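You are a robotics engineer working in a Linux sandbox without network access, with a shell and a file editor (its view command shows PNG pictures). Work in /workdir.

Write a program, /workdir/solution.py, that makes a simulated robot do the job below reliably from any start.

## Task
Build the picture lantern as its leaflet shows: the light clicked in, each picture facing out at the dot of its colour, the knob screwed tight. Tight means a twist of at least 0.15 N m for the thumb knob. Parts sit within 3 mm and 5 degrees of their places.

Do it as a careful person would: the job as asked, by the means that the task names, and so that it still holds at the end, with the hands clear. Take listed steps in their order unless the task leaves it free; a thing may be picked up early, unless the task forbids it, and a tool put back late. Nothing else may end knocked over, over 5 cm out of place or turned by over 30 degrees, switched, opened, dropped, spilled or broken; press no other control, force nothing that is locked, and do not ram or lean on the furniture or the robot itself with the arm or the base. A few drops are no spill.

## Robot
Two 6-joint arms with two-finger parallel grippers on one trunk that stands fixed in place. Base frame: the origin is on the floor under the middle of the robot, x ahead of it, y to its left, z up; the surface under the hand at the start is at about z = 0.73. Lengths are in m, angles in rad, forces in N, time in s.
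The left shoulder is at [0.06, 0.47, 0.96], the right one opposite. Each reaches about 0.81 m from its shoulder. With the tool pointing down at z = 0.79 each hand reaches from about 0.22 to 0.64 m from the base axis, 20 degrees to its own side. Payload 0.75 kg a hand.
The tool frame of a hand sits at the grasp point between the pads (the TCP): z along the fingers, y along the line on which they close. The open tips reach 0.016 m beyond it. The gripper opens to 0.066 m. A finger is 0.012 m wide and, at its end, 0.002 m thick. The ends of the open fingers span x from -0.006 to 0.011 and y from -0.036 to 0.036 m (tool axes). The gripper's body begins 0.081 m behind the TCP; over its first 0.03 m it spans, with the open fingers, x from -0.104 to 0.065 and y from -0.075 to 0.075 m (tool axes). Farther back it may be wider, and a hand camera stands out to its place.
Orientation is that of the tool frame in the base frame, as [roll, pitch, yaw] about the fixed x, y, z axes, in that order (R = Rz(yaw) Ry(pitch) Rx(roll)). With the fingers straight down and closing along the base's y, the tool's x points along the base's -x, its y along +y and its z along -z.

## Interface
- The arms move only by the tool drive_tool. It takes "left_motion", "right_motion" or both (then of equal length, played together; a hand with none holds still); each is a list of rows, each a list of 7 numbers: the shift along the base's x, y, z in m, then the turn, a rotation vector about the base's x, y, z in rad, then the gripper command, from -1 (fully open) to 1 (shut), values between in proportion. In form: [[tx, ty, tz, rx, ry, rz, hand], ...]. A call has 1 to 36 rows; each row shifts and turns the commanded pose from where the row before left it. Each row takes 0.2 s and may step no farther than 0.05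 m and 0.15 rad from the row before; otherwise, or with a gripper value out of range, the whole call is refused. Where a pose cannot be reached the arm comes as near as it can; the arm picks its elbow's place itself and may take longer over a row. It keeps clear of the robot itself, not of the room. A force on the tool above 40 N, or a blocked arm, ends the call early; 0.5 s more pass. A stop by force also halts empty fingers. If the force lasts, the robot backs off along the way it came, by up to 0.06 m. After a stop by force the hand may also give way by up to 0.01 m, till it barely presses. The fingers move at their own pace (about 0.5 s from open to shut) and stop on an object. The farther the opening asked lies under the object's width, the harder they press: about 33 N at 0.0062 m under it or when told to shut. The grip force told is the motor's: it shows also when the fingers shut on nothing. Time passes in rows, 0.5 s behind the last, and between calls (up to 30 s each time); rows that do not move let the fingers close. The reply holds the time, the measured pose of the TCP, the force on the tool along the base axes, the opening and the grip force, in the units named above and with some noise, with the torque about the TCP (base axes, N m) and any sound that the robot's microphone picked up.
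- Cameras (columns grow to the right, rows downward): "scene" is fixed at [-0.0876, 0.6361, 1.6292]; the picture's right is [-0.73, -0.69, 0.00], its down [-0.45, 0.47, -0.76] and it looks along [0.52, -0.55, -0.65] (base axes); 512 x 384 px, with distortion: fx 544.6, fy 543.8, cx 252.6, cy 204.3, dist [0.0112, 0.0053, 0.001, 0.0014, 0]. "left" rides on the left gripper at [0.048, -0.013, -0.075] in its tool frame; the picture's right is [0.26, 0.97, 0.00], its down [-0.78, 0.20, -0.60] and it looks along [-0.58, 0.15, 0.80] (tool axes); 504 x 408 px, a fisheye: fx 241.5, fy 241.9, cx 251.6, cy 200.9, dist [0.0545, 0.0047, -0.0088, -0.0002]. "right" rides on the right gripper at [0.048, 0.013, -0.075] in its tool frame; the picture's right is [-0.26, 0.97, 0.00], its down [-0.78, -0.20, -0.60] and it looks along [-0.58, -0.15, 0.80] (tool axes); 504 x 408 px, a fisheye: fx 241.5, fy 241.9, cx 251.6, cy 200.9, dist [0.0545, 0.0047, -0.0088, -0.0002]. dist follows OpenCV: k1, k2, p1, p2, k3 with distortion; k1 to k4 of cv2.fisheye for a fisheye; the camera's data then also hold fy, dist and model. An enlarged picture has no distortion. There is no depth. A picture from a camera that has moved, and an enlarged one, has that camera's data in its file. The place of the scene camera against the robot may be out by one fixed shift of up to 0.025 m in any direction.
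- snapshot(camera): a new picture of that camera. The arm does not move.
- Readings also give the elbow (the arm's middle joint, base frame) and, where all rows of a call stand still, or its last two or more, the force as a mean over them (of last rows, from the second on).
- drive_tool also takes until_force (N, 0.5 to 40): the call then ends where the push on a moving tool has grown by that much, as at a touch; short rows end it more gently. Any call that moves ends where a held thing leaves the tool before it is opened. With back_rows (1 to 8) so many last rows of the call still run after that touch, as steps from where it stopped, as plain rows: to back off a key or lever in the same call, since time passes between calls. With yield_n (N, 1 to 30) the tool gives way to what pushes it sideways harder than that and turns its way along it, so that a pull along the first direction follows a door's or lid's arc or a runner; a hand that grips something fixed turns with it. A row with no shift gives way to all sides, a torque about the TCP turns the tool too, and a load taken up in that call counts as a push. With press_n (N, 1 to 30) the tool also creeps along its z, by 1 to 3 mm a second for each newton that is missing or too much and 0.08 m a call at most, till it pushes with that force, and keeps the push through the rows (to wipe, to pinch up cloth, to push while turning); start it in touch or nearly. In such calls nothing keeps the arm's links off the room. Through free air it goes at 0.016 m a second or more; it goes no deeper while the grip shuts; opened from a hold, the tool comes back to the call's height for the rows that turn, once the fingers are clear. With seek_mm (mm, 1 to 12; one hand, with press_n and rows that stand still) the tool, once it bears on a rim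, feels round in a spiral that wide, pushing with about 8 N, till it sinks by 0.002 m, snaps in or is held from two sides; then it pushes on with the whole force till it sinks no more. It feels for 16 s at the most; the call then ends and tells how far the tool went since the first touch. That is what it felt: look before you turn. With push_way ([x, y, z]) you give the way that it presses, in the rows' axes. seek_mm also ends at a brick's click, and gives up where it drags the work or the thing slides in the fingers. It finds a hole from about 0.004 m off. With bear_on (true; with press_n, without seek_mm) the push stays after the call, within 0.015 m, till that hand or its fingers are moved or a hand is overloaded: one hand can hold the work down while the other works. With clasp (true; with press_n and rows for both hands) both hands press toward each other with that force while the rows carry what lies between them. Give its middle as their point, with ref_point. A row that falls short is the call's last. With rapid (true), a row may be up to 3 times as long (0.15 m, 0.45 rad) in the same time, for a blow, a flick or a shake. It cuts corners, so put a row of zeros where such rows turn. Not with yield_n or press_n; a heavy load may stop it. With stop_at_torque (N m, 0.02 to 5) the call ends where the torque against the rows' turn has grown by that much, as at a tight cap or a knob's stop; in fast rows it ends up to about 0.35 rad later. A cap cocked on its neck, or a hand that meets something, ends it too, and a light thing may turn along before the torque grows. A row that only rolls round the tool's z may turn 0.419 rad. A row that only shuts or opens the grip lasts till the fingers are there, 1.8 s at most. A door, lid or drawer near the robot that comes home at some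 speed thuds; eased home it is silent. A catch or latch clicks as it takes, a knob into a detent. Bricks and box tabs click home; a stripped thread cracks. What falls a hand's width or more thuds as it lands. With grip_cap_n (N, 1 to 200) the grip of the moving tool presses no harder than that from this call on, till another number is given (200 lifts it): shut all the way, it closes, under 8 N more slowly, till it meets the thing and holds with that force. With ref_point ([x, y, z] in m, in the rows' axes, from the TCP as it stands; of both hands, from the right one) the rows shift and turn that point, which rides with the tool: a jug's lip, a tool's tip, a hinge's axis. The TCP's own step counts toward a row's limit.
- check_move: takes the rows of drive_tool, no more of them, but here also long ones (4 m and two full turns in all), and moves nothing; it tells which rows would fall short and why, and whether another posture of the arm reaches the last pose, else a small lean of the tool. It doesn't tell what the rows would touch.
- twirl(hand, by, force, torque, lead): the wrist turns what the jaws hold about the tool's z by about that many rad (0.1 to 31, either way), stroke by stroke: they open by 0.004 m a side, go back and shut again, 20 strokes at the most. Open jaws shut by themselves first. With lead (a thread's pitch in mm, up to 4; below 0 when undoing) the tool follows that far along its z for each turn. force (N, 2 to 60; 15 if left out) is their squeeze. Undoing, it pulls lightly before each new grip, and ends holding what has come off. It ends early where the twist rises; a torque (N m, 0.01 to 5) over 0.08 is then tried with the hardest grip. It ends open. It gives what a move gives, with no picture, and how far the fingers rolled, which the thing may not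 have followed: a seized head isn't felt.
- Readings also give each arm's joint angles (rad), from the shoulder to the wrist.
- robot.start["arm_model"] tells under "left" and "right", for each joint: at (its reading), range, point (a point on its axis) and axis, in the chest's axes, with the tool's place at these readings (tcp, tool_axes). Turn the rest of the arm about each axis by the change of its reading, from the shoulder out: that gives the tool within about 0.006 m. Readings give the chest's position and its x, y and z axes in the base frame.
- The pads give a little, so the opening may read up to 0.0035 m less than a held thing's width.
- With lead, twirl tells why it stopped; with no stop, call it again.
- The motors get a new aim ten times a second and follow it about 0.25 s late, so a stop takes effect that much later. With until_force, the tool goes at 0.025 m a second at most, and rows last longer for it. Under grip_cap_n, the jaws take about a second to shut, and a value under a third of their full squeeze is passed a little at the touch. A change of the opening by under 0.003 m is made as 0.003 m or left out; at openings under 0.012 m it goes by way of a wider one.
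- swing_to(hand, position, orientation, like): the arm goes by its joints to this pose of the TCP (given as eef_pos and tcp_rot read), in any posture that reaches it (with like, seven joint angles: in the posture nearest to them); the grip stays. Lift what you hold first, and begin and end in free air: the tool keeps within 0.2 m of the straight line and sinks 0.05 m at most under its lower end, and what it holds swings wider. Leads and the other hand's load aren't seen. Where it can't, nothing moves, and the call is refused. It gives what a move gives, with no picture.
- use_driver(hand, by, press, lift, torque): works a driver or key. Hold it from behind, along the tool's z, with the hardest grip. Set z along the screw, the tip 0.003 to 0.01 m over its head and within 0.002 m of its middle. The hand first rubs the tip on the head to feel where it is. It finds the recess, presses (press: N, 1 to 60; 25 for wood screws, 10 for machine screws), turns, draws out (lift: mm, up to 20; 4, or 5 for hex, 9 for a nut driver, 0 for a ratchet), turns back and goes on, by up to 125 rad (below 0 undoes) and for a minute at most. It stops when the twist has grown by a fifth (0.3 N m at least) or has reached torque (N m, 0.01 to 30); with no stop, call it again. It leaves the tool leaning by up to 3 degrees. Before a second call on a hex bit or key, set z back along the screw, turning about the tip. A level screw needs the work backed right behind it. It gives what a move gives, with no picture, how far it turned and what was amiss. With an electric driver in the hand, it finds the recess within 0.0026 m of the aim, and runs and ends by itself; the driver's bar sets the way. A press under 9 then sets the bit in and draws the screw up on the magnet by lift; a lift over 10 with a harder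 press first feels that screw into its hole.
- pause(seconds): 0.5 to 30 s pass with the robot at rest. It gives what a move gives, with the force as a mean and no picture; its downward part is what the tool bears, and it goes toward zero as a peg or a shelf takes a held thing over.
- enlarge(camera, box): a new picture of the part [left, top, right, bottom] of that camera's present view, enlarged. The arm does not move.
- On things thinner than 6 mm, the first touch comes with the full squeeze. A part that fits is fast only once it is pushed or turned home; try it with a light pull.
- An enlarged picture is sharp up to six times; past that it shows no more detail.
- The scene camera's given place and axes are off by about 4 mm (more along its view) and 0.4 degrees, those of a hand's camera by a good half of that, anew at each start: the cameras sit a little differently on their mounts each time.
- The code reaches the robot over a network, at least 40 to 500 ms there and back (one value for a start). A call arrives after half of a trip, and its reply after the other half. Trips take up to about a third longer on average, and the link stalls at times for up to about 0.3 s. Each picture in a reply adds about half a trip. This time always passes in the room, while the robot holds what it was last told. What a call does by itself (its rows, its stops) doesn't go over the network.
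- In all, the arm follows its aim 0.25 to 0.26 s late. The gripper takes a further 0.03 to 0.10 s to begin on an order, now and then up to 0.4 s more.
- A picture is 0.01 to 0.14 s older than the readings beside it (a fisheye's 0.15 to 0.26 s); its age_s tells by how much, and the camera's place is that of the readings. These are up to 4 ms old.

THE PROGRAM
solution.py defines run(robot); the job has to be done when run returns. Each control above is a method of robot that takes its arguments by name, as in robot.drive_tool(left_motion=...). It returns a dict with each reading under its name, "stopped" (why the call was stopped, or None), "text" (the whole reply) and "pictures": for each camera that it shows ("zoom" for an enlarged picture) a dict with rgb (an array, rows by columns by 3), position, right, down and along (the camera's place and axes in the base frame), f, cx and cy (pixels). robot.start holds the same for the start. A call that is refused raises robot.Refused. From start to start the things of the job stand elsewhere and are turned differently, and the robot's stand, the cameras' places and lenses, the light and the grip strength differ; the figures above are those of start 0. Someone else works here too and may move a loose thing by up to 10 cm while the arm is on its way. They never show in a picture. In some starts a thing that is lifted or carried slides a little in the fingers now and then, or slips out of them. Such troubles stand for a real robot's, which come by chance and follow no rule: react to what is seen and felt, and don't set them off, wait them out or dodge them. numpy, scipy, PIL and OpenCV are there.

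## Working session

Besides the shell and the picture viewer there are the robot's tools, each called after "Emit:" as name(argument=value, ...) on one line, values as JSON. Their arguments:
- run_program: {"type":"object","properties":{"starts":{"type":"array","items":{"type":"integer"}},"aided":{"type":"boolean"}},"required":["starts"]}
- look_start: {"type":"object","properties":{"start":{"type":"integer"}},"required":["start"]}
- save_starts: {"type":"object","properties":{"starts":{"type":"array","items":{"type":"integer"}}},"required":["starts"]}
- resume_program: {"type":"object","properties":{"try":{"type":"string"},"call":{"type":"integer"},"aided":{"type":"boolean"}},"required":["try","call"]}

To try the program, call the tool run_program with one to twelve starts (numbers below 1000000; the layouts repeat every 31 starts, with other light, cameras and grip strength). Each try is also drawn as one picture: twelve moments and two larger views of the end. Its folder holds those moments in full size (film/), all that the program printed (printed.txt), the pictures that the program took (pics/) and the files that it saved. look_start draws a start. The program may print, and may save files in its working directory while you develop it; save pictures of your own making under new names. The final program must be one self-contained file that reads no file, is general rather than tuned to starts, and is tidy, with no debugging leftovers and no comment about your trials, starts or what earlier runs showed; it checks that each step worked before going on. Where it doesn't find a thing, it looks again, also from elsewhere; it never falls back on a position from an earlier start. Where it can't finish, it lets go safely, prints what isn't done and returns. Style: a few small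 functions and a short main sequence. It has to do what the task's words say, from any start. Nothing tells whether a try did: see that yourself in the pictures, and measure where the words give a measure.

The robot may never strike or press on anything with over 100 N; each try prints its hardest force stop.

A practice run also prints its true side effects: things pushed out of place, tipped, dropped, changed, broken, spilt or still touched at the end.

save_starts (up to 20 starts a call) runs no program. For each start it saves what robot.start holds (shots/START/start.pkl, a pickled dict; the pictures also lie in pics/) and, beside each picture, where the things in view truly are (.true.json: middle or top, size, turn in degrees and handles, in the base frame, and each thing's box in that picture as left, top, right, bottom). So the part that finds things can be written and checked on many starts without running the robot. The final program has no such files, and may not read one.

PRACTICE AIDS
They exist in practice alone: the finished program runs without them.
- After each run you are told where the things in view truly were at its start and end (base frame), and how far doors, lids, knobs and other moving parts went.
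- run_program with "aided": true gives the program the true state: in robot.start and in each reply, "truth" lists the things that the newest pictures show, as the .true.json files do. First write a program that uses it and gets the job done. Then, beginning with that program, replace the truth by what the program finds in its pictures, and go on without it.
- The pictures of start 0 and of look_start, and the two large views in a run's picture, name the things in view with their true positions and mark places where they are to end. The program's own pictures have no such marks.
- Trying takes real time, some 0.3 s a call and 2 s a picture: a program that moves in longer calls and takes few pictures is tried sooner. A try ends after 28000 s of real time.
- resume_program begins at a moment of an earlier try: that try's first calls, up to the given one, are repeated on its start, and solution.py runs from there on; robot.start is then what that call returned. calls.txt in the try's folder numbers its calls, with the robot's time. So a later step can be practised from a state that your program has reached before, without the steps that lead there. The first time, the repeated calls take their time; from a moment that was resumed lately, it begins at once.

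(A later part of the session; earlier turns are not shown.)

```bash
cd /workdir && wc -l src/*.py dev/*.py tools/*.py && cat src/d_arm.py
```

```text
    73 src/a_geom.py
    83 src/b_shape.py
   110 src/b_shape2.py
   179 src/c_view.py
   219 src/d_arm.py
   107 src/e_kinds.py
   186 src/f_bench.py
   163 src/g_skills.py
   201 src/h_seat.py
   149 src/i_steps.py
    35 dev/collect.py
    73 dev/k0.py
    12 dev/t1.py
    30 dev/t2.py
     7 dev/t3.py
    21 dev/t4.py
    33 dev/t5.py
    79 dev/util.py
     8 tools/build.py
     8 tools/ed.py
    74 tools/meas.py
    47 tools/mock.py
    11 tools/mont.py
     8 tools/mv.py
     7 tools/obs.py
     7 tools/t1.py
    11 tools/t2.py
  1941 total

# ---------------------------------------------------------------- arms

UPPER, BEND, FORE, TOOL = 0.3059, 0.1974, 0.300, 0.1997
LOWEST = np.array([-2.9, -1.7, 0.45, -1.9, 0.25, -2.92])
HIGHEST = np.array([2.9, 1.22, 2.9, 1.9, 2.1, 2.92])
DEAD_BAND = np.array([4.5, 13, 8, 2, 1.5, 3]) * 1e-3
STIFFNESS = np.array([43, 150, 120, 10, 37, 10.0])


class Failure(Exception):
    """A step didn't work."""


def pointing(heading, lean=0.0):
    """Tool axes: fingers down, tipped by lean toward the heading, camera behind."""
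    return rot(heading * Z) @ rot((np.pi - lean) * Y)


def spin(axis, angle):
    angle = np.asarray(angle)
    return Rotation.from_rotvec(angle.reshape(-1, 1) * axis).as_matrix().reshape(*angle.shape, 3, 3)


class Arm:
    """Kinematics, calibration and friction-aware motion of one arm."""

    def __init__(self, robot, name):
        self.robot, self.name, start = robot, name, robot.start
        self.shoulder = np.add(start["arm_model"][name]["point"][1], start["chest position"])
        self.errors, self.grip, self.held = np.zeros(10), -1.0, None
        self.note(start)
        self.lens = View(start["pictures"][name])
        self.mount = self.told_mount = inv(self.read) @ self.lens.pose
        self.aim = pose(self.read[:3, 3] + 0.008 * Z, pointing(0))
        self.droop, self.way = self.q - self.inverse(self.aim), np.zeros(6)
        self.home = pose([0.29, 0.85 * self.shoulder[1], 1.0], pointing(0))
        table = np.array([[x, y, 0.73] for x in np.arange(0.24, 0.42, 0.02) for y in np.arange(-0.45, 0.5, 0.02)])
        self.register(self.tagged(self.lens))
        colours = self.lens.sample(self.lens.project(table)[None])[0, self.lens.shows(table)]
        grey = np.median(colours, 0) if len(colours) > 20 else np.ones(3)
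        self.grey = 164 * (grey / grey[1]).clip(0.88, 1.12)

    @property
    def hand(self):
        return Thing("hand", self.pose, shape=hand_shape(round(self.width / MM)))

    def forward(self, q):
        pitch = q[1] + q[2]
        wrist = UPPER * spin(Y, q[1] + BEND)[:, 2] + FORE * spin(Y, pitch)[:, 2]
        R = spin(Z, q[0]) @ Rotation.from_euler("YZY", [pitch, q[3], q[4]]).as_matrix() @ spin(Z, q[5])
        return pose(self.shoulder + spin(Z, q[0]) @ wrist + TOOL * R[:, 2], R)

    def inverse(self, T):
        """Joint angles for one or many poses; a pose too far away gives the stretched arm."""
        wrist = T[..., :3, 3] - TOOL * T[..., :3, 2] - self.shoulder
        reach = norm(wrist, axis=-1)
        elbow = np.arccos(np.clip((reach ** 2 - UPPER ** 2 - FORE ** 2) / (2 * UPPER * FORE), -1, 1))
        upper = np.arccos(wrist[..., 2] / reach) - np.arctan2(FORE * np.sin(elbow), UPPER + FORE * np.cos(elbow))
        waist = np.arctan2(wrist[..., 1], wrist[..., 0])
        M = spin(Y, -upper - elbow) @ spin(Z, -waist) @ T[..., :3, :3]
        return np.stack([waist, upper - BEND, elbow + BEND, np.arctan2(M[..., 1, 2], M[..., 0, 2]),
                         np.arccos(M[..., 2, 2].clip(-1, 1)), np.arctan2(M[..., 2, 1], -M[..., 2, 0])], -1)

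    def ease(self, T):
        """How far the joints stay from their limits at these poses; below zero they are out of reach."""
        q = self.inverse(np.asarray(T))
        return np.minimum(q - LOWEST, HIGHEST - q).min(-1)

    def correction(self, q, errors):
        """From the pose that is read to the true one: joint offsets and sag under the arm's weight."""
        T = self.forward(q)
        levers = [(self.forward(q + 1e-4 * e)[2, 3] - T[2, 3]) / 1e-4 for e in np.eye(6)[1:5]]
        levers[2:] = np.tanh(np.array(levers[2:]) / 0.06)
        return self.forward(q + errors[:6] + np.r_[0, errors[6:] * levers, 0]) @ inv(T)

    def note(self, reply):
        self.reply, self.width = reply, reply[self.name + "_width"]
        self.angles = np.delete(reply[self.name + "_joint angles"], 2) * ([-1, 1, 1, -1, 1, -1] if self.name == "left" else 1)
        self.stand(pose(reply[self.name + "_eef_pos"], Rotation.from_euler("xyz", reply[self.name + "_tcp_rot"]).as_matrix()))

    def stand(self, read):
        self.read, self.pose = read, self.correction(self.angles, self.errors) @ read
        self.q = self.inverse(self.pose)

    def renew(self):
        """Take a new calibration into account."""
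        before = self.q
        self.stand(self.read)
        self.droop += self.q - before

    def send(self, aims, **options):
        rows = []
        for aim in aims:
            step = between(self.aim, aim)
            count = int(max(norm(step[:3]) / 0.048, norm(step[3:]) / 0.145)) + 1
            rows += [[*(step / count).tolist(), float(self.grip)]] * count
            self.aim = aim
        for first in range(0, len(rows), 36):
            self.note(self.robot.drive_tool(**{self.name + "_motion": rows[first:first + 36]}, **options))
            note_move(self)  # DEV
            if self.reply["stopped"]:
                self.resume()
                raise Failure(self.reply["stopped"])

    def resume(self):
        """After a stop the robot holds the tool where it is."""
        self.aim, self.way = self.forward(self.q - self.droop), np.zeros(6)

    def slopes(self, point):
        """How a point that rides with the tool shifts and turns with each joint."""
        at = pose(carry(inv(self.pose), point))
        return np.array([between(self.pose @ at, self.forward(self.q + 1e-5 * e) @ at) for e in np.eye(6)]).T / 1e-5

    def follow(self, path, learn=True):
        """Drive through these joint angles, leading each joint by its friction."""
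        aims, anchor = [], self.q
        for q in path:
            moves = np.abs(q - anchor) > 0.002
            self.way, anchor = np.where(moves, np.sign(q - anchor), self.way), np.where(moves, q, anchor)
            aims.append(self.forward(q - self.droop + DEAD_BAND * self.way))
        self.send(aims + aims[-1:])
        if learn:
            self.droop += (self.q - path[-1]).clip(-0.06, 0.06)

    def nearest(self, goal, point):
        """Joint angles for a pose; sticky joints that barely have to turn rest, and the wrist places the point."""
        change = self.inverse(goal) - self.q
        free = np.abs(change) > [0.003, 0.003, 0.005, 0, 0, 0]
        slopes = self.slopes(point) * np.array([1, 1, 0.3, 0.04, 0.04, 0.1])[:, None]
        return self.q + free * change + np.linalg.lstsq(slopes * free, slopes @ (change * ~free), rcond=1e-4)[0]

    def slide(self, goal, pace=0.012, learn=True, point=None):
        """Move the tool along a straight line."""
        step = between(self.pose, goal)
        count = int(max(norm(step[:3]), norm(step[3:]) * 0.15) / pace) + 1
        point = self.pose[:3, 3] if point is None else point
        poses = [nudged(self.pose, step * (i + 1) / count) for i in range(count)]
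        self.follow([self.nearest(T, point) if count < 4 else self.inverse(T) for T in poses], learn)

    def settle(self, goal, within=0.0012, point=None):
        """Move to a pose nearby and correct till the point, by default the TCP, is there."""
        at = pose() if point is None else pose(carry(inv(self.pose), point))
        for _ in range(4):
            miss = between(self.pose @ at, goal @ at)
            if norm(miss * [1, 1, 0.6, 0.06, 0.06, 0.06]) < within:
                return
            self.slide(goal, point=(self.pose @ at)[:3, 3])

    def inch(self, goal, point, drop):
        """One small step down, in which the wrist alone steers the point sideways to where the goal has it."""
        at, slopes, before = pose(carry(inv(self.pose), point)), self.slopes(point), self.q
        miss = between(self.pose @ at, goal @ at)
        turn = np.linalg.lstsq(slopes[[0, 1, 5], 3:], 0.6 * miss[[0, 1, 5]], rcond=0.02)[0]
        self.send([self.forward(self.inverse(raised(self.aim, -drop - slopes[2, 3:] @ turn)) + np.r_[0, 0, 0, turn])] * 2)
        self.way = np.where(np.abs(self.q - before) > 0.004, np.sign(self.q - before), self.way)
        self.droop = self.q - self.inverse(self.aim) + DEAD_BAND * self.way

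    def press(self, point, force):
        """Push down at a point that rides with the tool."""
        load = -force * self.slopes(point)[2] / STIFFNESS
        self.follow([self.q + share * load for share in np.linspace(0, 1, int(force / 4) + 2)[1:]], learn=False)

    def rub(self, point, centre, radius, force=2.5):
        """Push down lightly while the wrist leads the point in a spiral round the centre."""
        slopes, shares = self.slopes(point), np.r_[0, np.linspace(0, 1, 33), 0]
        steer = np.r_[np.zeros((3, 2)), inv(slopes[[0, 1, 5], 3:])[:, :2]]
        spiral = (centre - point)[:2] + radius * shares[:, None] * np.c_[np.cos(8 * np.pi * shares), np.sin(8 * np.pi * shares)]
        self.follow(self.q - force * slopes[2] / STIFFNESS + spiral @ steer.T, learn=False)

    def roll(self, angle, **options):
        """Turn the hand about its own axis."""
        self.send([self.aim @ turned(share * angle * Z) for share in (1 / 3, 2 / 3, 1, 1)], **options)

    def sweep(self, corners, pace=0.035, rest=False):
        """Joint angles on the way through these, each joint turning evenly."""
        path = [self.q]
        for last in corners:
            first = path[-1]
            count = int(np.max(np.abs(last - first) * [0.55, 0.55, 0.45, 0.3, 0.3, 0.27]) / pace) + 1
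            path += [first] * (rest and count > 1 and len(path) > 2)
            path += [first + (last - first) * (i + 1) / count for i in range(count)]
        return path[1:]

    def open(self, opening, force=200):
        grip = np.clip(1 - opening / 0.033, -1, 1)
        if grip != self.grip:
            self.grip = grip
            self.send([self.aim] * 4, grip_cap_n=force)

    def picture(self, points=None):
        """What the hand camera sees, enlarged on these points if they are given."""
        self.lens.pose, frame = self.pose @ self.mount, None
        if points is not None:
            pixels = self.lens.project(points).clip(0, self.lens.size)
            half = max(np.ptp(pixels, axis=0).max() / 2 + 8, 45)
            middle = ((pixels.min(0) + pixels.max(0)) / 2).clip(half, self.lens.size - half)
            frame = np.r_[middle - half, middle + half].astype(int).tolist() if half < 135 else None
        reply = self.robot.enlarge(camera=self.name, box=frame) if frame else self.robot.snapshot(camera=self.name)
        view = self.register(self.tagged(View(reply["pictures"]["zoom" if frame else self.name])))
        note_picture(self, view)  # DEV
        self.stand(view.read)
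        return view

    def tagged(self, view):
        view.arm, view.read, view.angles, view.width = self, view.pose @ inv(self.told_mount), self.angles, self.width
        return view

    def register(self, view):
        """Give a view the pose that follows from the calibration."""
        tool = self.correction(view.angles, self.errors) @ view.read
        view.pose, view.blockers = tool @ self.mount, [Thing("fingers", tool, shape=hand_shape(round(view.width / MM), True)), STAND]
        return view

    def facing(self, target, distance, heading, lean, roll=0.0):
        """The tool pose from which the camera has the target just clear of the fingertips."""
        sight = unit(np.array([-0.24, -4 * self.mount[1, 3], 1]))
        R = pointing(heading, lean) @ rot(roll * sight)
        return pose(target - R @ (distance * sight + self.mount[:3, 3]), R)
```

```bash
cd /workdir && cat src/h_seat.py src/i_steps.py
```

```text
# ---------------------------------------------------------------- seating parts on the base

# height of a seated part's foot over the base's underside, and how far it slides home (mm)
SEATS = {"light": (14, 12), "globe": (39.5, 8), "post": (15, 12), "panel": (26, 90), "plate": (116.3, 8), "roof": (123.3, 28), "knob": (157.3, 9)}
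HOVER = 0.025


def depth(thing):
    return SEATS[thing.kind][1] * MM


def seat_pose(kind, side=0):
    at = {"post": (46, 46), "panel": (46, 0)}.get(kind, (0, 0))
    return turned(side * np.pi / 2 * Z) @ pose(np.array([*at, SEATS[kind][0]]) * MM)


def lantern(bench):
    return [bench.base] + [thing for thing in bench.things if thing.carrier is bench.base]


def post_watcher(bench, watcher, mouth, tools, face=None):
    """Bring a hand to where it sees the mouth of a seat, clear of the other hand at these poses and not edge-on to a face."""
    hands = [Thing("hand", T, shape=hand_shape(40)) for T in tools]
    points = np.r_[mouth + circle(8, 4, sides=6) * MM, bench.base.corners[4:] + MM * Z]
    poses = bench.viewpoints(watcher, (mouth + bench.base.middle) / 2, (0.28, 0.33, 0.39), (0, 0.35, -0.35, 0.7, -0.7, 1, -1), (0.75, 0.55))
    poses = [T for T in poses if bench.gaps(watcher, T, hands).min() > 0.04]
    poses = [T for T in poses if face is None or abs(unit((T @ watcher.mount)[:3, 3] - mouth) @ face) > 0.3] or poses
    if not poses:
        raise Failure("can't watch the seat")
    watcher.open(0.066)
    bench.travel(watcher, bench.clearest(watcher, poses, points, lantern(bench) + hands)[0])
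    refit(bench, watcher, bench.base, 0.02, (0.01, 0.05))


def whereabouts(bench, arm, thing, view):
    """Where the part should be, and then where it may have slid or swivelled to between the fingers."""
    T, pads = thing.pose, arm.pose @ pose(CONTACT)
    yield T
    swivels = [pads @ turned(angle * Y) @ inv(pads) @ T for angle in np.linspace(-0.5, 0.5, 11)]
    yield from [trial.pose for trial in locate([view], thing, swivels, 0.014, (0.004, 0.05), bench.things)[:2]]


def observe(bench, arm, thing, mouth):
    """Fit the part and the lantern in the pictures of both hands."""
    base, watcher = bench.base, bench.partner(arm)
    near = arm.picture(np.r_[thing.corners, mouth + circle(50, 0) * MM])
    far = watcher.picture(np.r_[thing.corners, base.corners])
    far.blockers.append(arm.hand)
    start, told, fits = base.pose, far.pose, []
    things = [thing] + [part for part in lantern(bench) if part is not thing]
    for thing.pose in whereabouts(bench, arm, thing, far):
        base.pose, far.pose = start, bench.mismatch @ told
        doubts = {thing: (0.002, 0.03), base: (0.003, 0.02), far: (0.003, 0.01)}
        fit([near, far], things, doubts, (20, 20, 12, 8, 5, 3, 2), bench.things)
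        fits.append((thing.quality, base.quality, thing.pose, base.pose, far.pose))
        if thing.quality > 0.75:
            break
    thing.quality, base.quality, thing.pose, base.pose, far.pose = max(fits, key=lambda found: sum(found[:2]))
    bench.mismatch = far.pose @ inv(told)
    note_fit("observe", [near, far], things, bench.things, "mis", (carry(bench.mismatch, mouth) - mouth) * 1e3, [round(f[0], 2) for f in fits])  # DEV
    if thing.quality < 0.45 or base.quality < 0.5:
        raise Failure("lost sight of the " + thing.kind)


def offset(bench, thing, place):
    """Shift and turn from the seat to the part, in the seat's axes."""
    T = inv(bench.base.pose @ place) @ thing.pose
    return between(np.eye(4), likest(thing.kind, T, np.eye(4)))


def tool_over(bench, thing, place, height=0.0):
    """The tool pose that holds the part this high over a place on the base."""
    return likest(thing.kind, bench.base.pose @ raised(place, height), thing.pose) @ inv(thing.local)


def way_in(bench, arm, place):
    """The part's pose on the base for each height over the mouth of its seat.

    A panel goes in tilted: one corner finds its groove and leans on it, which lines up the other."""
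    def stage(end, height):
        shift = np.interp(height / MM, (-7, -5, 1.5, 2.5), (1, 2, 2, -1.5)) * MM
        return raised(place, depth(arm.held) + height) @ pose(end * shift * Y, rot(-end * 5.5 * DEG * X))

    ends = (1, -1) if arm.held.kind == "panel" else (0,)
    return functools.partial(stage, max(ends, key=lambda end: arm.ease(tool_over(bench, arm.held, stage(end, HOVER)))))


def align(bench, arm, stage, mouth):
    """Bring the part to a pose on the base, till the pictures agree with the readings."""
    thing = arm.held
    for _ in range(3):
        arm.slide(tool_over(bench, thing, stage), point=thing.pose[:3, 3])
        before = offset(bench, thing, stage)
        observe(bench, arm, thing, mouth)
        change = offset(bench, thing, stage) - before
        log("align", offset(bench, thing, stage) * 1e3, "change", change * 1e3)  # DEV
        if norm(change * [1, 1, 0.5, 0.02, 0.02, 0.03]) < 0.0015 and norm(before[:2]) < 0.004:
            return


def enter(bench, arm, place, mouth):
    """Line the part up over its seat and inch it into the mouth; tells whether it went in without catching."""
    thing, stage, heights = arm.held, way_in(bench, arm, place), [1, 1, 1]
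    inside = -0.009 if thing.kind == "panel" else -0.004
    align(bench, arm, stage(0.015 if thing.kind == "panel" else 0.012), mouth)
    while (height := offset(bench, thing, place)[2] - depth(thing)) > inside:
        log("enter", height * 1e3, offset(bench, thing, stage(height))[[0, 1, 3, 4]] * 1e3)  # DEV
        if height > heights[-3] - 0.0015 or len(heights) > 18:
            return False
        heights.append(height)
        arm.inch(tool_over(bench, thing, stage(height)), thing.pose[:3, 3], 0.0024)
    return True


def sink(bench, arm, place, slack):
    """Lower the part to the bottom of its seat; all but a panel may be rubbed about where they catch."""
    thing, stalls = arm.held, 0
    while (height := offset(bench, thing, place)[2]) > slack and stalls < 3:
        aim = max(-0.002 - 0.002 * stalls, height - (0.007 if height > depth(thing) - 0.014 else 0.012))
        arm.slide(tool_over(bench, thing, place, aim), 0.003, False, thing.pose[:3, 3])
        log("sink", offset(bench, thing, place) * 1e3)  # DEV
        if offset(bench, thing, place)[2] > max(height - 0.0012, slack):
            stalls += 1
            if thing.kind != "panel":
                arm.rub(thing.pose[:3, 3], (bench.base.pose @ place)[:3, 3], (1 + 1.5 * stalls) * MM)
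                log("rubbed", offset(bench, thing, place) * 1e3)  # DEV


def bring(bench, arm, place):
    """Carry the held part over its seat, with the other hand watching; returns the seat's mouth."""
    thing, target = arm.held, bench.base.pose @ place
    mouth = carry(target, depth(thing) * Z)
    tools = [raised(target, height) @ inv(thing.local) for height in (0, depth(thing) + HOVER)]
    tools += [tools[0] @ turned(angle * Z) for angle in np.linspace(0.5, 5.8, 11) if thing.kind == "knob"]
    post_watcher(bench, bench.partner(arm), mouth, tools, target[:3, 0] if thing.kind == "panel" else None)
    bench.travel(arm, tools[1])
    refit(bench, arm, thing, 0.006, (0.002, 0.05))
    bench.mismatch = np.eye(4)
    observe(bench, arm, thing, mouth)
    return mouth


def seat(bench, arm, place, slack):
    """Put the held part into its seat, till at most the slack is left, and let go."""
    thing, mouth = arm.held, bring(bench, arm, place)
    for _ in range(5):
        if enter(bench, arm, place, mouth) or thing.kind != "panel":
            sink(bench, arm, place, slack - 0.001)
        observe(bench, arm, thing, mouth)
        height = offset(bench, thing, place)[2]
        log("seated?", offset(bench, thing, place) * 1e3)  # DEV
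        if height < slack:
            let_go(arm, thing.kind)
            return confirm(bench, arm, thing, place, slack)
        arm.slide(raised(arm.pose, depth(thing) + HOVER - height), 0.004)
    raise Failure("the " + thing.kind + " doesn't go in")


def confirm(bench, arm, thing, place, slack):
    """Check that a part sits in its seat, and count it to the lantern from then on."""
    for _ in range(2):
        thing.pose = likest(thing.kind, bench.base.pose @ place, thing.pose)
        observe(bench, arm, thing, thing.middle)
        miss = offset(bench, thing, place)
        log("released", miss * 1e3)  # DEV
        if miss[2] < slack + 0.0005 and norm(miss[:2]) < 0.003 and norm(miss[3:]) < 0.08 + 0.04 * (thing.shape.radius < 0.04):
            thing.carrier, thing.local = bench.base, place
            return
    thing.attach(None)
    raise Failure("the " + thing.kind + " doesn't sit right")


def fetch(bench, thing, place, most_lean):
    """Take the part in a grip that suits its seat; returns the arm, with the seat as turned for that grip."""
    for _ in range(4):
        if holder := [arm for arm in bench.arms if arm.held is thing]:
            return holder[0], thing.seat
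        if thing.carrier is None:
            bench.inspect(thing)
        seats = place[None] if thing.kind == "panel" else alike(thing.kind, place, 24)
        if choice := plan(bench, thing, bench.base.pose @ seats, depth(thing) + HOVER, most_lean):
            thing.seat = inv(bench.base.pose) @ choice[2]
            pick(bench, choice[0], thing, choice[1])
            return choice[0], thing.seat
        set_aside(bench, thing)
    raise Failure("can't get a good grip on the " + thing.kind)


def poke(bench, arm, point):
    """Set the shut fingertips on a point from above."""
    others = bench.obstacles()
    poses = [pose(point + 0.016 * Z, pointing(bearing(point - arm.shoulder) + turn, lean) @ rot(roll * Z))
             for lean in (0, 0.3, 0.6) for turn in (0, 0.6, -0.6) for roll in (0, 0.8, -0.8, 1.6, -1.6)]
    poses = [raised(T, -0.016) @ pose(-np.array([0.002, 0, 0.016])) for T in poses]
    arm.open(0)
    T = next(T for T in poses if arm.ease(T) > 0.05 and bench.gaps(arm, raised(T, 0.008), others).min() > 0.006)
    bench.travel(arm, raised(T, 0.03))
    arm.settle(raised(T, 0.008), 0.002)
    arm.slide(raised(T, -0.002), 0.003, learn=False)


# ---------------------------------------------------------------- the steps of the job

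RACK_NEAR = np.array([0.51, 0.34])


def survey_base(bench):
    """Find the rack and the base, and calibrate both arms."""
    bench.things = []
    for arm in bench.arms:
        bench.travel(arm, pose([0.34, 0.5 * arm.shoulder[1], 0.95], pointing(0, -0.1)))
        fit_mount(arm)
    bench.rack, bench.base = bench.find(["kit", "base"])
    if not calibrate(bench, bench.base):
        raise Failure("the views of the base don't agree")


def survey_parts(bench):
    """Find all other parts, and tell the panels apart by their colours."""
    rack = bench.rack
    bench.things = [bench.base, rack] + [Thing(kind, T, rack) for kind, T in IN_RACK]
    rack.kind, rack.shape = "rack", SHAPES["rack"]
    views, panels = survey_rack(bench), bench.all("panel")
    face = np.array(list(itertools.product([2], range(-32, 33, 4), range(16, 82, 4)))) * MM
    bench.panels = dict(zip(colour_names([shade(views, carry(panel.pose, face), bench.things) for panel in panels]), panels))
    bench.find(["roof", "plate", "light", "globe", "knob", "tray"], [(0.57, -0.33, 0.75), (0.38, -0.14, 0.75)])
    bench.rack_home = rack.pose


def survey_rack(bench):
    """Find the rack's pose anew, and what still stands in it. Returns the pictures."""
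    rack = bench.rack
    parts = [thing for thing in bench.things if thing.carrier is rack]
    kit = Thing("kit", rack.pose, shape=functools.reduce(lambda shape, part: shape.add(part.shape, part.local), parts, Shape().add(rack.shape)))
    things, bench.things = bench.things, [thing for thing in bench.things if thing not in (rack, *parts)] + [kit]
    try:
        views = bench.inspect(kit)
    finally:
        rack.pose, bench.things = kit.pose, things
    log("rack parts", [round(quality(views, part, things), 2) for part in parts])  # DEV
    return views


def fetch_base(bench):
    """Slide the base to where both arms reach it from above, clearing the way first."""
    base = bench.base
    start = base.pose[:3, 3]
    corner, end = np.array([min(start[0], 0.38), *start[1:]]), np.array([*WORKPLACE[:2], start[2]])
    bench.reserved = np.r_[np.linspace(start, corner, 4), [end]]
    for thing in [thing for thing in bench.things if thing.kind in ("globe", "knob", "light")]:
        distances = norm((thing.middle - bench.reserved)[:, :2], axis=1)
        if distances.min() < 0.14 or distances[-1] < 0.17:
            bench.inspect(thing)
            set_aside(bench, thing)
    haul(bench, base, base, [pose(point, base.pose[:3, :3]) for point in bench.reserved[1:]])
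    bench.reserved = [WORKPLACE]
    bench.inspect(base)


def fit_light(bench):
    """Seat the light and press on it, harder and harder, till it snaps in."""
    light, = bench.all("light")
    arm, place = fetch(bench, light, seat_pose("light"), 30)
    seat(bench, arm, place, 0.009)
    top = carry(light.pose, 0.033 * Z)
    poke(bench, arm, top)
    with contextlib.suppress(Failure):
        for force in range(4, 30, 3):
            arm.press(top, force)
            log("press", force, (carry(arm.pose, [0.002, 0, 0.016]) - top) * 1e3, arm.reply[arm.name + "_ft_force"])  # DEV
            if "snap" in arm.reply["text"] or "click" in arm.reply["text"]:
                break
    arm.slide(raised(arm.pose, 0.04), learn=False)
    arm.open(0.066)
    confirm(bench, arm, light, place, 0.0025)


def fit_part(bench, kind, index=0, most_lean=180):
    arm, place = fetch(bench, bench.all(kind)[index], seat_pose(kind, index), most_lean)
    seat(bench, arm, place, 0.0025)


def pull_rack(bench):
    """Slide the rack, by a post, to where the far panels can be gripped from above."""
    rack = bench.rack
    if norm(rack.pose[:2, 3] - RACK_NEAR) > 0.02:
        haul(bench, rack, bench.all("post")[2], [pose([*RACK_NEAR, rack.pose[2, 3]], rack.pose[:3, :3])])
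        survey_rack(bench)


def return_rack(bench):
    """Slide the rack back, by the last panel."""
    rack = bench.rack
    goal = nudged(bench.rack_home, np.r_[0.02 * unit(rack.middle - bench.rack_home[:3, 3]) * [1, 1, 0], 0, 0, 0])
    last, = [thing for thing in bench.things if thing.carrier is rack]
    haul(bench, rack, last, [pose([*goal[:2, 3], rack.pose[2, 3]], rack.pose[:3, :3])])
    survey_rack(bench)
    if norm((rack.pose - bench.rack_home)[:2, 3]) > 0.04:
        raise Failure("the rack isn't back in its place")


def fit_panel(bench, colours):
    """Slide in the farthest of these panels that is left, its picture facing the dot of its colour."""
    colour = max((colour for colour in colours if bench.panels[colour].carrier is not bench.base),
                 key=lambda colour: (bench.panels[colour].carrier is not bench.rack, bench.panels[colour].middle[0]))
    panel = bench.panels[colour]
    if not any(arm.held for arm in bench.arms):
        views = bench.inspect(bench.base)
        dots = [carry(bench.base.pose @ turned(side * np.pi / 2 * Z), circle(4, 26, (63, 0)) * MM) for side in range(4)]
        bench.dots = colour_names([shade(views, dot, bench.things) for dot in dots])
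        log("dots", bench.dots, [shade(views, dot, bench.things) for dot in dots])  # DEV
    arm, place = fetch(bench, panel, seat_pose("panel", bench.dots.index(colour)), 40)
    seat(bench, arm, place, 0.0025)


def fit_knob(bench):
    """Set the knob on the stud and screw it tight, while the other hand holds the base."""
    knob, = bench.all("knob")
    arm, place = fetch(bench, knob, seat_pose("knob"), 0)
    mouth = bring(bench, arm, place)
    enter(bench, arm, place, mouth)
    observe(bench, arm, knob, mouth)
    log("on stud", offset(bench, knob, place) * 1e3)  # DEV
    bench.knob = arm, place, mouth


def recover(bench):
    """After a mishap: lift both hands clear, and forget a part that has left the fingers."""
    for arm in bench.arms:
        if arm.held and not holds(arm, arm.held.kind):
            arm.held.attach(None)
            arm.held = None
        with contextlib.suppress(Failure):
            if not arm.held:
                arm.open(min(arm.width + 0.012, 0.066))
            arm.slide(raised(arm.pose, np.clip(0.97 - arm.pose[2, 3], 0, 0.12)), learn=False)


def insist(bench, step):
    """Do a step; after a mishap, clear up and try it again."""
    for _ in range(3):
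        try:
            return step(bench)
        except Failure as trouble:
            print("trying again:", trouble)
            log("RETRY", trouble)  # DEV
            recover(bench)
    step(bench)
```

```bash
cd /workdir && cat src/f_bench.py src/g_skills.py
```

```text
# ---------------------------------------------------------------- the bench: finding things and getting about

GOOD = 0.72


class Bench:
    """The two arms and all things that have been found."""

    def __init__(self, robot):
        self.arms = self.left, self.right = Arm(robot, "left"), Arm(robot, "right")
        self.things, self.base, self.reserved = [], None, [WORKPLACE]

    def all(self, kind):
        return [thing for thing in self.things if thing.kind == kind]

    def partner(self, arm):
        return self.right if arm is self.left else self.left

    def nearer(self, point):
        return sorted(self.arms, key=lambda arm: norm(point - arm.shoulder))

    def obstacles(self, *but):
        return [thing for thing in self.things if thing not in but] + [STAND, TOP]

    def gaps(self, arm, T, obstacles):
        bodies = [(arm.hand.shape, T)] + ([(arm.held.shape, T @ arm.held.local)] if arm.held else [])
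        return np.array([min(thing.gap(*body) for body in bodies) for thing in obstacles])

    def route(self, arm, goal):
        """Joint angles of the corners of the lowest free way to the goal, if there is one."""
        obstacles = self.obstacles(arm.held) + [LEAFLET, self.partner(arm).hand]
        need = np.minimum(0.022, np.minimum(self.gaps(arm, arm.pose, obstacles), self.gaps(arm, goal, obstacles)) - 0.004)
        for home, height in itertools.product(([], [arm.home]), (0, 0.86, 0.92, 0.98, 1.04, 1.1)):
            first, last = (raised(T, max(0, height - T[2, 3])) for T in (arm.pose, goal))
            corners = [arm.inverse(T).clip(LOWEST, HIGHEST) for T in (first, *home, last, goal)]
            if all((self.gaps(arm, arm.forward(q), obstacles) >= need).all() for q in arm.sweep(corners, 0.025)):
                return corners

    def travel(self, arm, goal):
        """Go round everything to the goal; the other hand makes way if it has to."""
        other = self.partner(arm)
        corners = self.gaps(arm, goal, [other.hand])[0] > 0.02 and self.route(arm, goal)
        if not corners and goal is not arm.home:
            self.travel(other, other.home)
            corners = self.route(arm, goal)
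        if not corners:
            log("NO ROUTE")  # DEV
            corners = [arm.inverse(T).clip(LOWEST, HIGHEST) for T in (raised(arm.pose, 0.1), arm.home, raised(goal, 0.1), goal)]
        path = arm.sweep(corners, rest=True)
        if len(path) > 9:
            arm.follow(path[:-3])
            path = path[-3:]
        arm.follow(path)
        note_travel(arm, goal)  # DEV

    def viewpoints(self, arm, target, distances, headings=(0, 0.5, -0.5, 1, -1), leans=(0.3, 0.1, 0.5, 0.7), rolls=(0,)):
        """Poses from which the hand camera has a clear view of the target."""
        ahead, others = bearing(target - arm.shoulder), self.obstacles(arm.held) + [LEAFLET]
        for distance, heading, lean, roll in itertools.product(distances, headings, leans, rolls):
            T = arm.facing(target, distance, ahead + heading, lean, roll)
            if arm.ease(T) > 0.08 and self.gaps(arm, T, others).min() > 0.04:
                yield T

    @staticmethod
    def clearest(arm, poses, points, others):
        """The first of the poses from which about the fewest of these points are hidden."""
        def hidden(T):
            return round(6 * np.any([other.hides((T @ arm.mount)[:3, 3], points) for other in (STAND, *others)], 0).mean())

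        return sorted(poses, key=hidden)[:1]

    def spot(self, arm, view, kind):
        """The thing of this kind in a wide picture, checked in an enlarged one."""
        for place in spots(view, kind, self.things):
            reach = SHAPES[kind].radius
            close = arm.picture(place + circle(1.2 * reach / MM + 20, 0) * MM)
            trials = locate([close], Thing(kind), attitudes(kind, place), 0.02 + 0.45 * reach, others=self.things, keep=6)
            for trial in trials:
                whole, paint = exposure(close, trial, self.things), paint_share(view, trial, self.things)
                note_fit("spot", [close], [trial], self.things, whole, paint, trial is trials[0])  # DEV
                if trial.quality > GOOD + 0.1 * (reach < 0.04) and whole > 0.6 and paint > 0.05 and abs(trial.corners[:, 2].min() - 0.74) < 0.04:
                    return trial

    def find(self, kinds, first=()):
        """Look over the table, from more and more places, till one thing of each kind is found."""
        found = {}
        sweep = [(x, y, 0.75) for x, y in ((0.57, 0.28), (0.57, 0.03), (0.57, -0.33), (0.38, -0.14), (0.36, 0.2), (0.36, -0.4))]
        for heading, target in itertools.product((0, 0.7, -0.7), np.array([*first, *sweep])):
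            arm = self.nearer(target)[0]
            towards = heading - 0.6 * bearing(target - arm.shoulder)
            for T in itertools.islice(self.viewpoints(arm, target, (0.33, 0.4), (towards, heading, 0)), 1):
                arm.open(0.066)
                self.travel(arm, T)
                view = arm.picture()
                for kind in kinds:
                    if kind not in found and (thing := self.spot(arm, view, kind)):
                        found[kind] = thing
                        self.things.append(thing)
            if len(found) == len(kinds):
                return [found[kind] for kind in kinds]
        raise Failure("can't find the " + ", ".join(kind for kind in kinds if kind not in found))

    def views(self, thing):
        """Pictures of a thing from two sides, in which it shows well."""
        arm, middle, views = self.nearer(thing.middle)[0], thing.middle, []
        others = [other for other in self.things if thing not in (other, other.carrier)]
        distances = 0.17 + thing.shape.radius * 1.3 + np.array([0, 0.06, 0.12])
        arm.open(0.066)
        for side, leans in ((1, (0.6, 0.4, 0.2)), (-1, (0.3, 0.5, 0.1, 0.7))):
            poses = self.viewpoints(arm, middle, distances, side * np.array([0.7, 0.4, 1.1, 0.1]), leans)
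            for T in self.clearest(arm, itertools.islice(poses, 16), carry(thing.pose, thing.shape.points[::9]), others):
                self.travel(arm, T)
                views.append(arm.picture(middle + circle(thing.shape.radius / MM + 22, 0) * MM))
        return views

    def inspect(self, thing):
        """Learn a thing's place and attitude; look for it if it is gone. Returns the pictures."""
        for _ in range(3):
            views, guesses = self.views(thing), [thing.pose] + attitudes(thing.kind, thing.middle)
            for best in locate(views, thing, guesses, 0.025, (0.02, 0.2), self.things, 12)[:1] if views else ():
                note_fit("inspect", views, [best], [t for t in self.things if t is not thing])  # DEV
                if best.quality > GOOD - 0.05:
                    thing.pose = raised(likest(thing.kind, best.pose, thing.pose), max(0, TABLE - best.corners[:, 2].min()))
                    return views
            self.things.remove(thing)
            try:
                found, = self.find([thing.kind], [thing.middle * [1, 1, 0] + 0.75 * Z])
                thing.carrier, thing.pose = None, likest(thing.kind, found.pose, thing.pose)
                self.things.remove(found)
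            finally:
                self.things.append(thing)
        raise Failure("can't make out how the " + thing.kind + " lies")


def fit_mount(arm):
    """Find where the camera truly sits on the hand, from the pads at two openings."""
    shifts = []
    for opening in (0.04, 0.066):
        arm.open(opening)
        pads = pad_shape(arm.width)
        view = arm.picture(carry(arm.pose, pads.corners * [1, 1, 0.6]))
        tool, view.blockers = view.pose @ inv(arm.mount), []
        trials = [Thing("pads", tool @ pose(np.array(shift) * 0.002), shape=pads) for shift in itertools.product((1, -1), repeat=3)]
        for trial in trials:
            fit([view], [trial], {trial: (0.004, 0.002)}, (24, 12, 6, 3))
        best = max(trials, key=lambda trial: trial.quality)
        shifts.append((inv(best.pose) @ tool)[:3, 3] * (best.quality > 0.5))
        note_fit("pads", [view], [best], (), shifts[-1] * 1e3)  # DEV
    arm.mount = pose(np.mean(shifts, 0)) @ arm.mount


def spread_out(arm, poses, count):
    """Those of the poses that differ most in their joint angles, in an order for a short trip."""
    angles, chosen = arm.inverse(np.array(poses)) * [1, 1.5, 1.5, 1, 1, 0.6], [0]
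    while len(chosen) < min(count, len(poses)):
        chosen.append(norm(angles[:, None] - angles[chosen], axis=2).min(1).argmax())
    return [poses[i] for i in sorted(chosen, key=lambda i: angles[i, 5])]


def calibrate(bench, base):
    """Learn the errors of both arms' joints from views of the base."""
    sights = []
    for arm in bench.arms:
        poses = list(bench.viewpoints(arm, base.middle, (0.28, 0.38), leans=(0.45, 0.2, 0.75), rolls=(0, 1.3, -1.3)))
        for T in spread_out(arm, poses, 7):
            bench.travel(arm, T)
            view = arm.picture(base.middle + circle(130, 0) * MM)
            guesses = [base.pose @ turned(angle * Z) for angle in (0, 0.07, -0.07, 0.14, -0.14)]
            sights += [(view, inv(view.pose) @ trial.pose) for trial in locate([view], base, guesses, 0.045)[:1] if trial.quality > 0.75]

    def misfit(x):
        place = nudged(level, x[20:])
        bench.left.errors, bench.right.errors = x[:10], x[10:20]
        misses = [between(place, view.arm.register(view).pose @ seen) / np.repeat([0.001, 0.004], 2 * [3]) for view, seen in sights]
        return np.r_[np.concatenate(misses), x / np.r_[np.tile(np.repeat([0.012, 0.04, 0.02], (3, 3, 4)), 2), 1, 1, 5e-4, 1e-3, 1e-3, 1]]

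    level = resting("base", base.middle, 0, 0, bearing(base.pose[:3, 0]))
    solution = least_squares(misfit, np.zeros(26), x_scale=0.01, loss="soft_l1").x
    misses = misfit(solution)[:-26].reshape(-1, 6)
    log("calibration", len(sights), solution * 1e3, misses.std(0))  # DEV
    base.pose = nudged(level, solution[20:])
    for arm in bench.arms:
        arm.renew()
    return all(sum(view.arm is arm and np.abs(miss).max() < 3 for (view, _), miss in zip(sights, misses)) > 4 for arm in bench.arms)


# ---------------------------------------------------------------- taking and placing

CONTACT = np.array([1.5, 0, 11]) * MM


def jaw_opening(kind):
    return min(KINDS[kind].width + 24, 66)


def holds(arm, kind):
    """Whether the fingers have stopped at this kind's width."""
    return abs(arm.width / MM - 0.95 * KINDS[kind].width + 0.3) < 1.5 + 0.07 * KINDS[kind].width


def grips(kind, most_lean):
    """Tool poses in a thing's frame; the fingers close along its x or an axis that looks alike."""
    leans = np.radians([lean for lean in range(-170, 181, 10) if abs(lean) <= min(most_lean, KINDS[kind].lean)])
    contact = CONTACT * [most_lean > 0, 1, 1]
    poses = [pose(np.array(KINDS[kind].point) * MM, pointing(side * np.pi / 2, lean)) @ pose(-contact)
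             for side in ((1,) if KINDS[kind].turns > 4 else (1, -1)) for lean in leans]
    return np.concatenate([alike(kind, np.eye(4), 24) @ grip for grip in poses])


def strain(arm, T, height):
    """How awkward these tool poses are, with the ways up and back from them; endless where out of reach."""
    ease = np.min([arm.ease(near) for near in (T, raised(T, height), backed(T, 0.06))], 0)
    lean = np.pi - tilt(T)
    cost = lean ** 2 + 0.5 * lean + 4 * (0.3 - ease).clip(0) + 0.06 * np.abs(arm.inverse(T)[..., 5])
    return np.where((ease > 0.03) & (lean < 62 * DEG), cost, np.inf)


def plan(bench, thing, goals, height=0.05, most_lean=180, via=()):
    """The easiest arm, grip and goal with which the thing can be taken and brought there, if there is any."""
    if KINDS[thing.kind].turns > 4:
        thing.pose = min(alike(thing.kind, thing.pose), key=lambda T: abs(T[2, 0]))
    options, goals, others = grips(thing.kind, most_lean), np.array(goals), bench.obstacles(thing)
    stations = [*goals, *via, thing.pose]
    costs = np.array([strain(arm, thing.pose @ options, 0.04) + strain(arm, goals[:, None] @ options, height) for arm in bench.arms])
    hand = hand_shape(round(jaw_opening(thing.kind)))

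    @functools.cache
    def free(station, grip):
        T = raised(stations[station] @ options[grip], 0.006)
        return all(other.gap(hand, near) > 0.004 for near in (T, backed(T, 0.04)) for other in others)

    for index in np.argsort(costs, axis=None)[:np.isfinite(costs).sum()]:
        arm, goal, grip = np.unravel_index(index, costs.shape)
        if all(free(station, grip) for station in (*range(len(goals), len(stations)), goal)):
            log("plan", thing.kind, bench.arms[arm].name, costs[arm, goal, grip], 180 - tilt(thing.pose @ options[grip]) / DEG, 180 - tilt(goals[goal] @ options[grip]) / DEG)  # DEV
            return bench.arms[arm], options[grip], goals[goal]


def refit(bench, arm, thing, span=0.012, doubt=(0.004, 0.04)):
    """Correct the thing's pose from one close look."""
    view = arm.picture(np.concatenate([thing.corners + span * way for way in (X, -X, Y, -Y)]))
    for best in locate([view], thing, [thing.pose], span, doubt, bench.things, 2)[:1]:
        note_fit("refit", [view], [best], [t for t in bench.things if t is not thing], between(thing.pose, best.pose) * 1e3)  # DEV
        if best.quality > 0.55:
            thing.pose = likest(thing.kind, best.pose, thing.pose)
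            return
    if thing is not arm.held:
        raise Failure("the " + thing.kind + " isn't where it was")


def grasp(bench, arm, thing, grip):
    arm.open(jaw_opening(thing.kind) * MM)
    bench.travel(arm, backed(thing.pose @ grip, 0.06))
    for back in (0.06, 0.025):
        arm.settle(backed(thing.pose @ grip, back), 0.003)
        refit(bench, arm, thing)
    arm.settle(backed(thing.pose @ grip, 0.008), 0.002)
    arm.settle(thing.pose @ grip, 0.0015)
    log("at grip", between(thing.pose @ grip, arm.pose) * 1e3)  # DEV
    arm.open(0)
    log("shut", arm.width * 1e3, arm.reply[arm.name + "_finger_force"], between(thing.pose @ grip, arm.pose) * 1e3)  # DEV
    if not holds(arm, thing.kind):
        raise Failure("the fingers missed the " + thing.kind)


def pick(bench, arm, thing, grip):
    grasp(bench, arm, thing, grip)
    thing.attach(arm)
    thing.local, arm.held, start = pose(-carry(thing.local @ grip, CONTACT)[1] * Y) @ thing.local, thing, arm.pose
    arm.slide(raised(start, 0.02), 0.005)
    arm.settle(raised(start, 0.11 if bench.base.gap(thing.shape, raised(thing.pose, -0.02)) < 0.004 else 0.04), 0.005)
    refit(bench, arm, thing, 0.006, (0.002, 0.04))


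def let_go(arm, kind):
    if arm.held:
        arm.held.attach(None)
    arm.held = None
    arm.open(min(KINDS[kind].width + 12, 66) * MM)
    arm.slide(backed(arm.pose, 0.012), 0.006)
    arm.slide(backed(arm.pose, 0.04))


def put(bench, arm, goal):
    """Set the held thing down on the table."""
    thing = arm.held
    bench.travel(arm, raised(goal, 0.035) @ inv(thing.local))
    refit(bench, arm, thing, 0.008, (0.002, 0.05))
    arm.settle(raised(goal, 0.01) @ inv(thing.local), 0.002)
    arm.slide(raised(goal, -0.003) @ inv(thing.local), 0.004, learn=False)
    arm.press(thing.middle, 2)
    log("put", between(goal, thing.pose) * 1e3)  # DEV
    let_go(arm, thing.kind)


def free_spots(bench, thing):
    """Places on the table, away from the workplace, with the most room round them."""
    places = [np.array([x, y, TABLE + 0.02]) for x in np.arange(0.27, 0.46, 0.03) for y in np.arange(-0.42, 0.45, 0.04) if y < 0 or x < 0.32]
    others = [other for other in bench.things if other is not thing]

    def merit(place):
        room = min(other.shape.distance(carry(inv(other.pose), [place])) for other in others)
        return min(room, norm((place - bench.reserved)[:, :2], axis=1).min() - 0.12, 0.08) - 0.03 * norm(place - thing.middle)

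    return sorted(places, key=merit, reverse=True)[:12]


def set_aside(bench, thing):
    """Move a thing to a free spot: upright if it can be, else lying so that the next grip can raise it."""
    places, start = free_spots(bench, thing), thing.pose
    upright = [T for place in places[:3] for T in alike(thing.kind, resting(thing.kind, place, 0, 0), 12)]
    choice = thing.kind != "post" and plan(bench, thing, upright)
    for place, turn in itertools.product(places, (0, 0.5, -0.5)):
        if not choice and 90 in KINDS[thing.kind].tilts:
            thing.pose = lying = resting(thing.kind, place, np.pi / 2, bearing(bench.nearer(place)[0].shoulder - place) + turn)
            handy, thing.pose = plan(bench, thing, upright), start
            choice = handy and plan(bench, thing, alike(thing.kind, lying, 12))
    if not choice:
        raise Failure("can't reach the " + thing.kind)
    arm, grip, goal = choice
    pick(bench, arm, thing, grip)
    put(bench, arm, goal)
    bench.inspect(thing)


def haul(bench, body, part, stops):
    """Slide a body over the table through these poses, gripping a part of it, anew where need be."""
    local = inv(body.pose) @ part.pose
    for count in range(len(stops), 0, -1):
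        via = [nudged(A, share * between(A, B)) @ local for A, B in zip([body.pose] + stops, stops[:count])
               for share in np.linspace(0, 1, int(norm(between(A, B)) / 0.015) + 2)]
        if choice := plan(bench, part, via[-1:], 0, via=via):
            break
    else:
        raise Failure("can't get hold of the " + body.kind)
    arm, grip, _ = choice
    grasp(bench, arm, part, grip)
    body.attach(arm)
    try:
        for T in stops[:count]:
            arm.slide(T @ inv(body.local), 0.008, learn=False)
        log("hauled", between(T, body.pose) * 1e3)  # DEV
    finally:
        body.attach(None)
        let_go(arm, part.kind)
    if stops[count:]:
        haul(bench, body, part, stops[count:])
```

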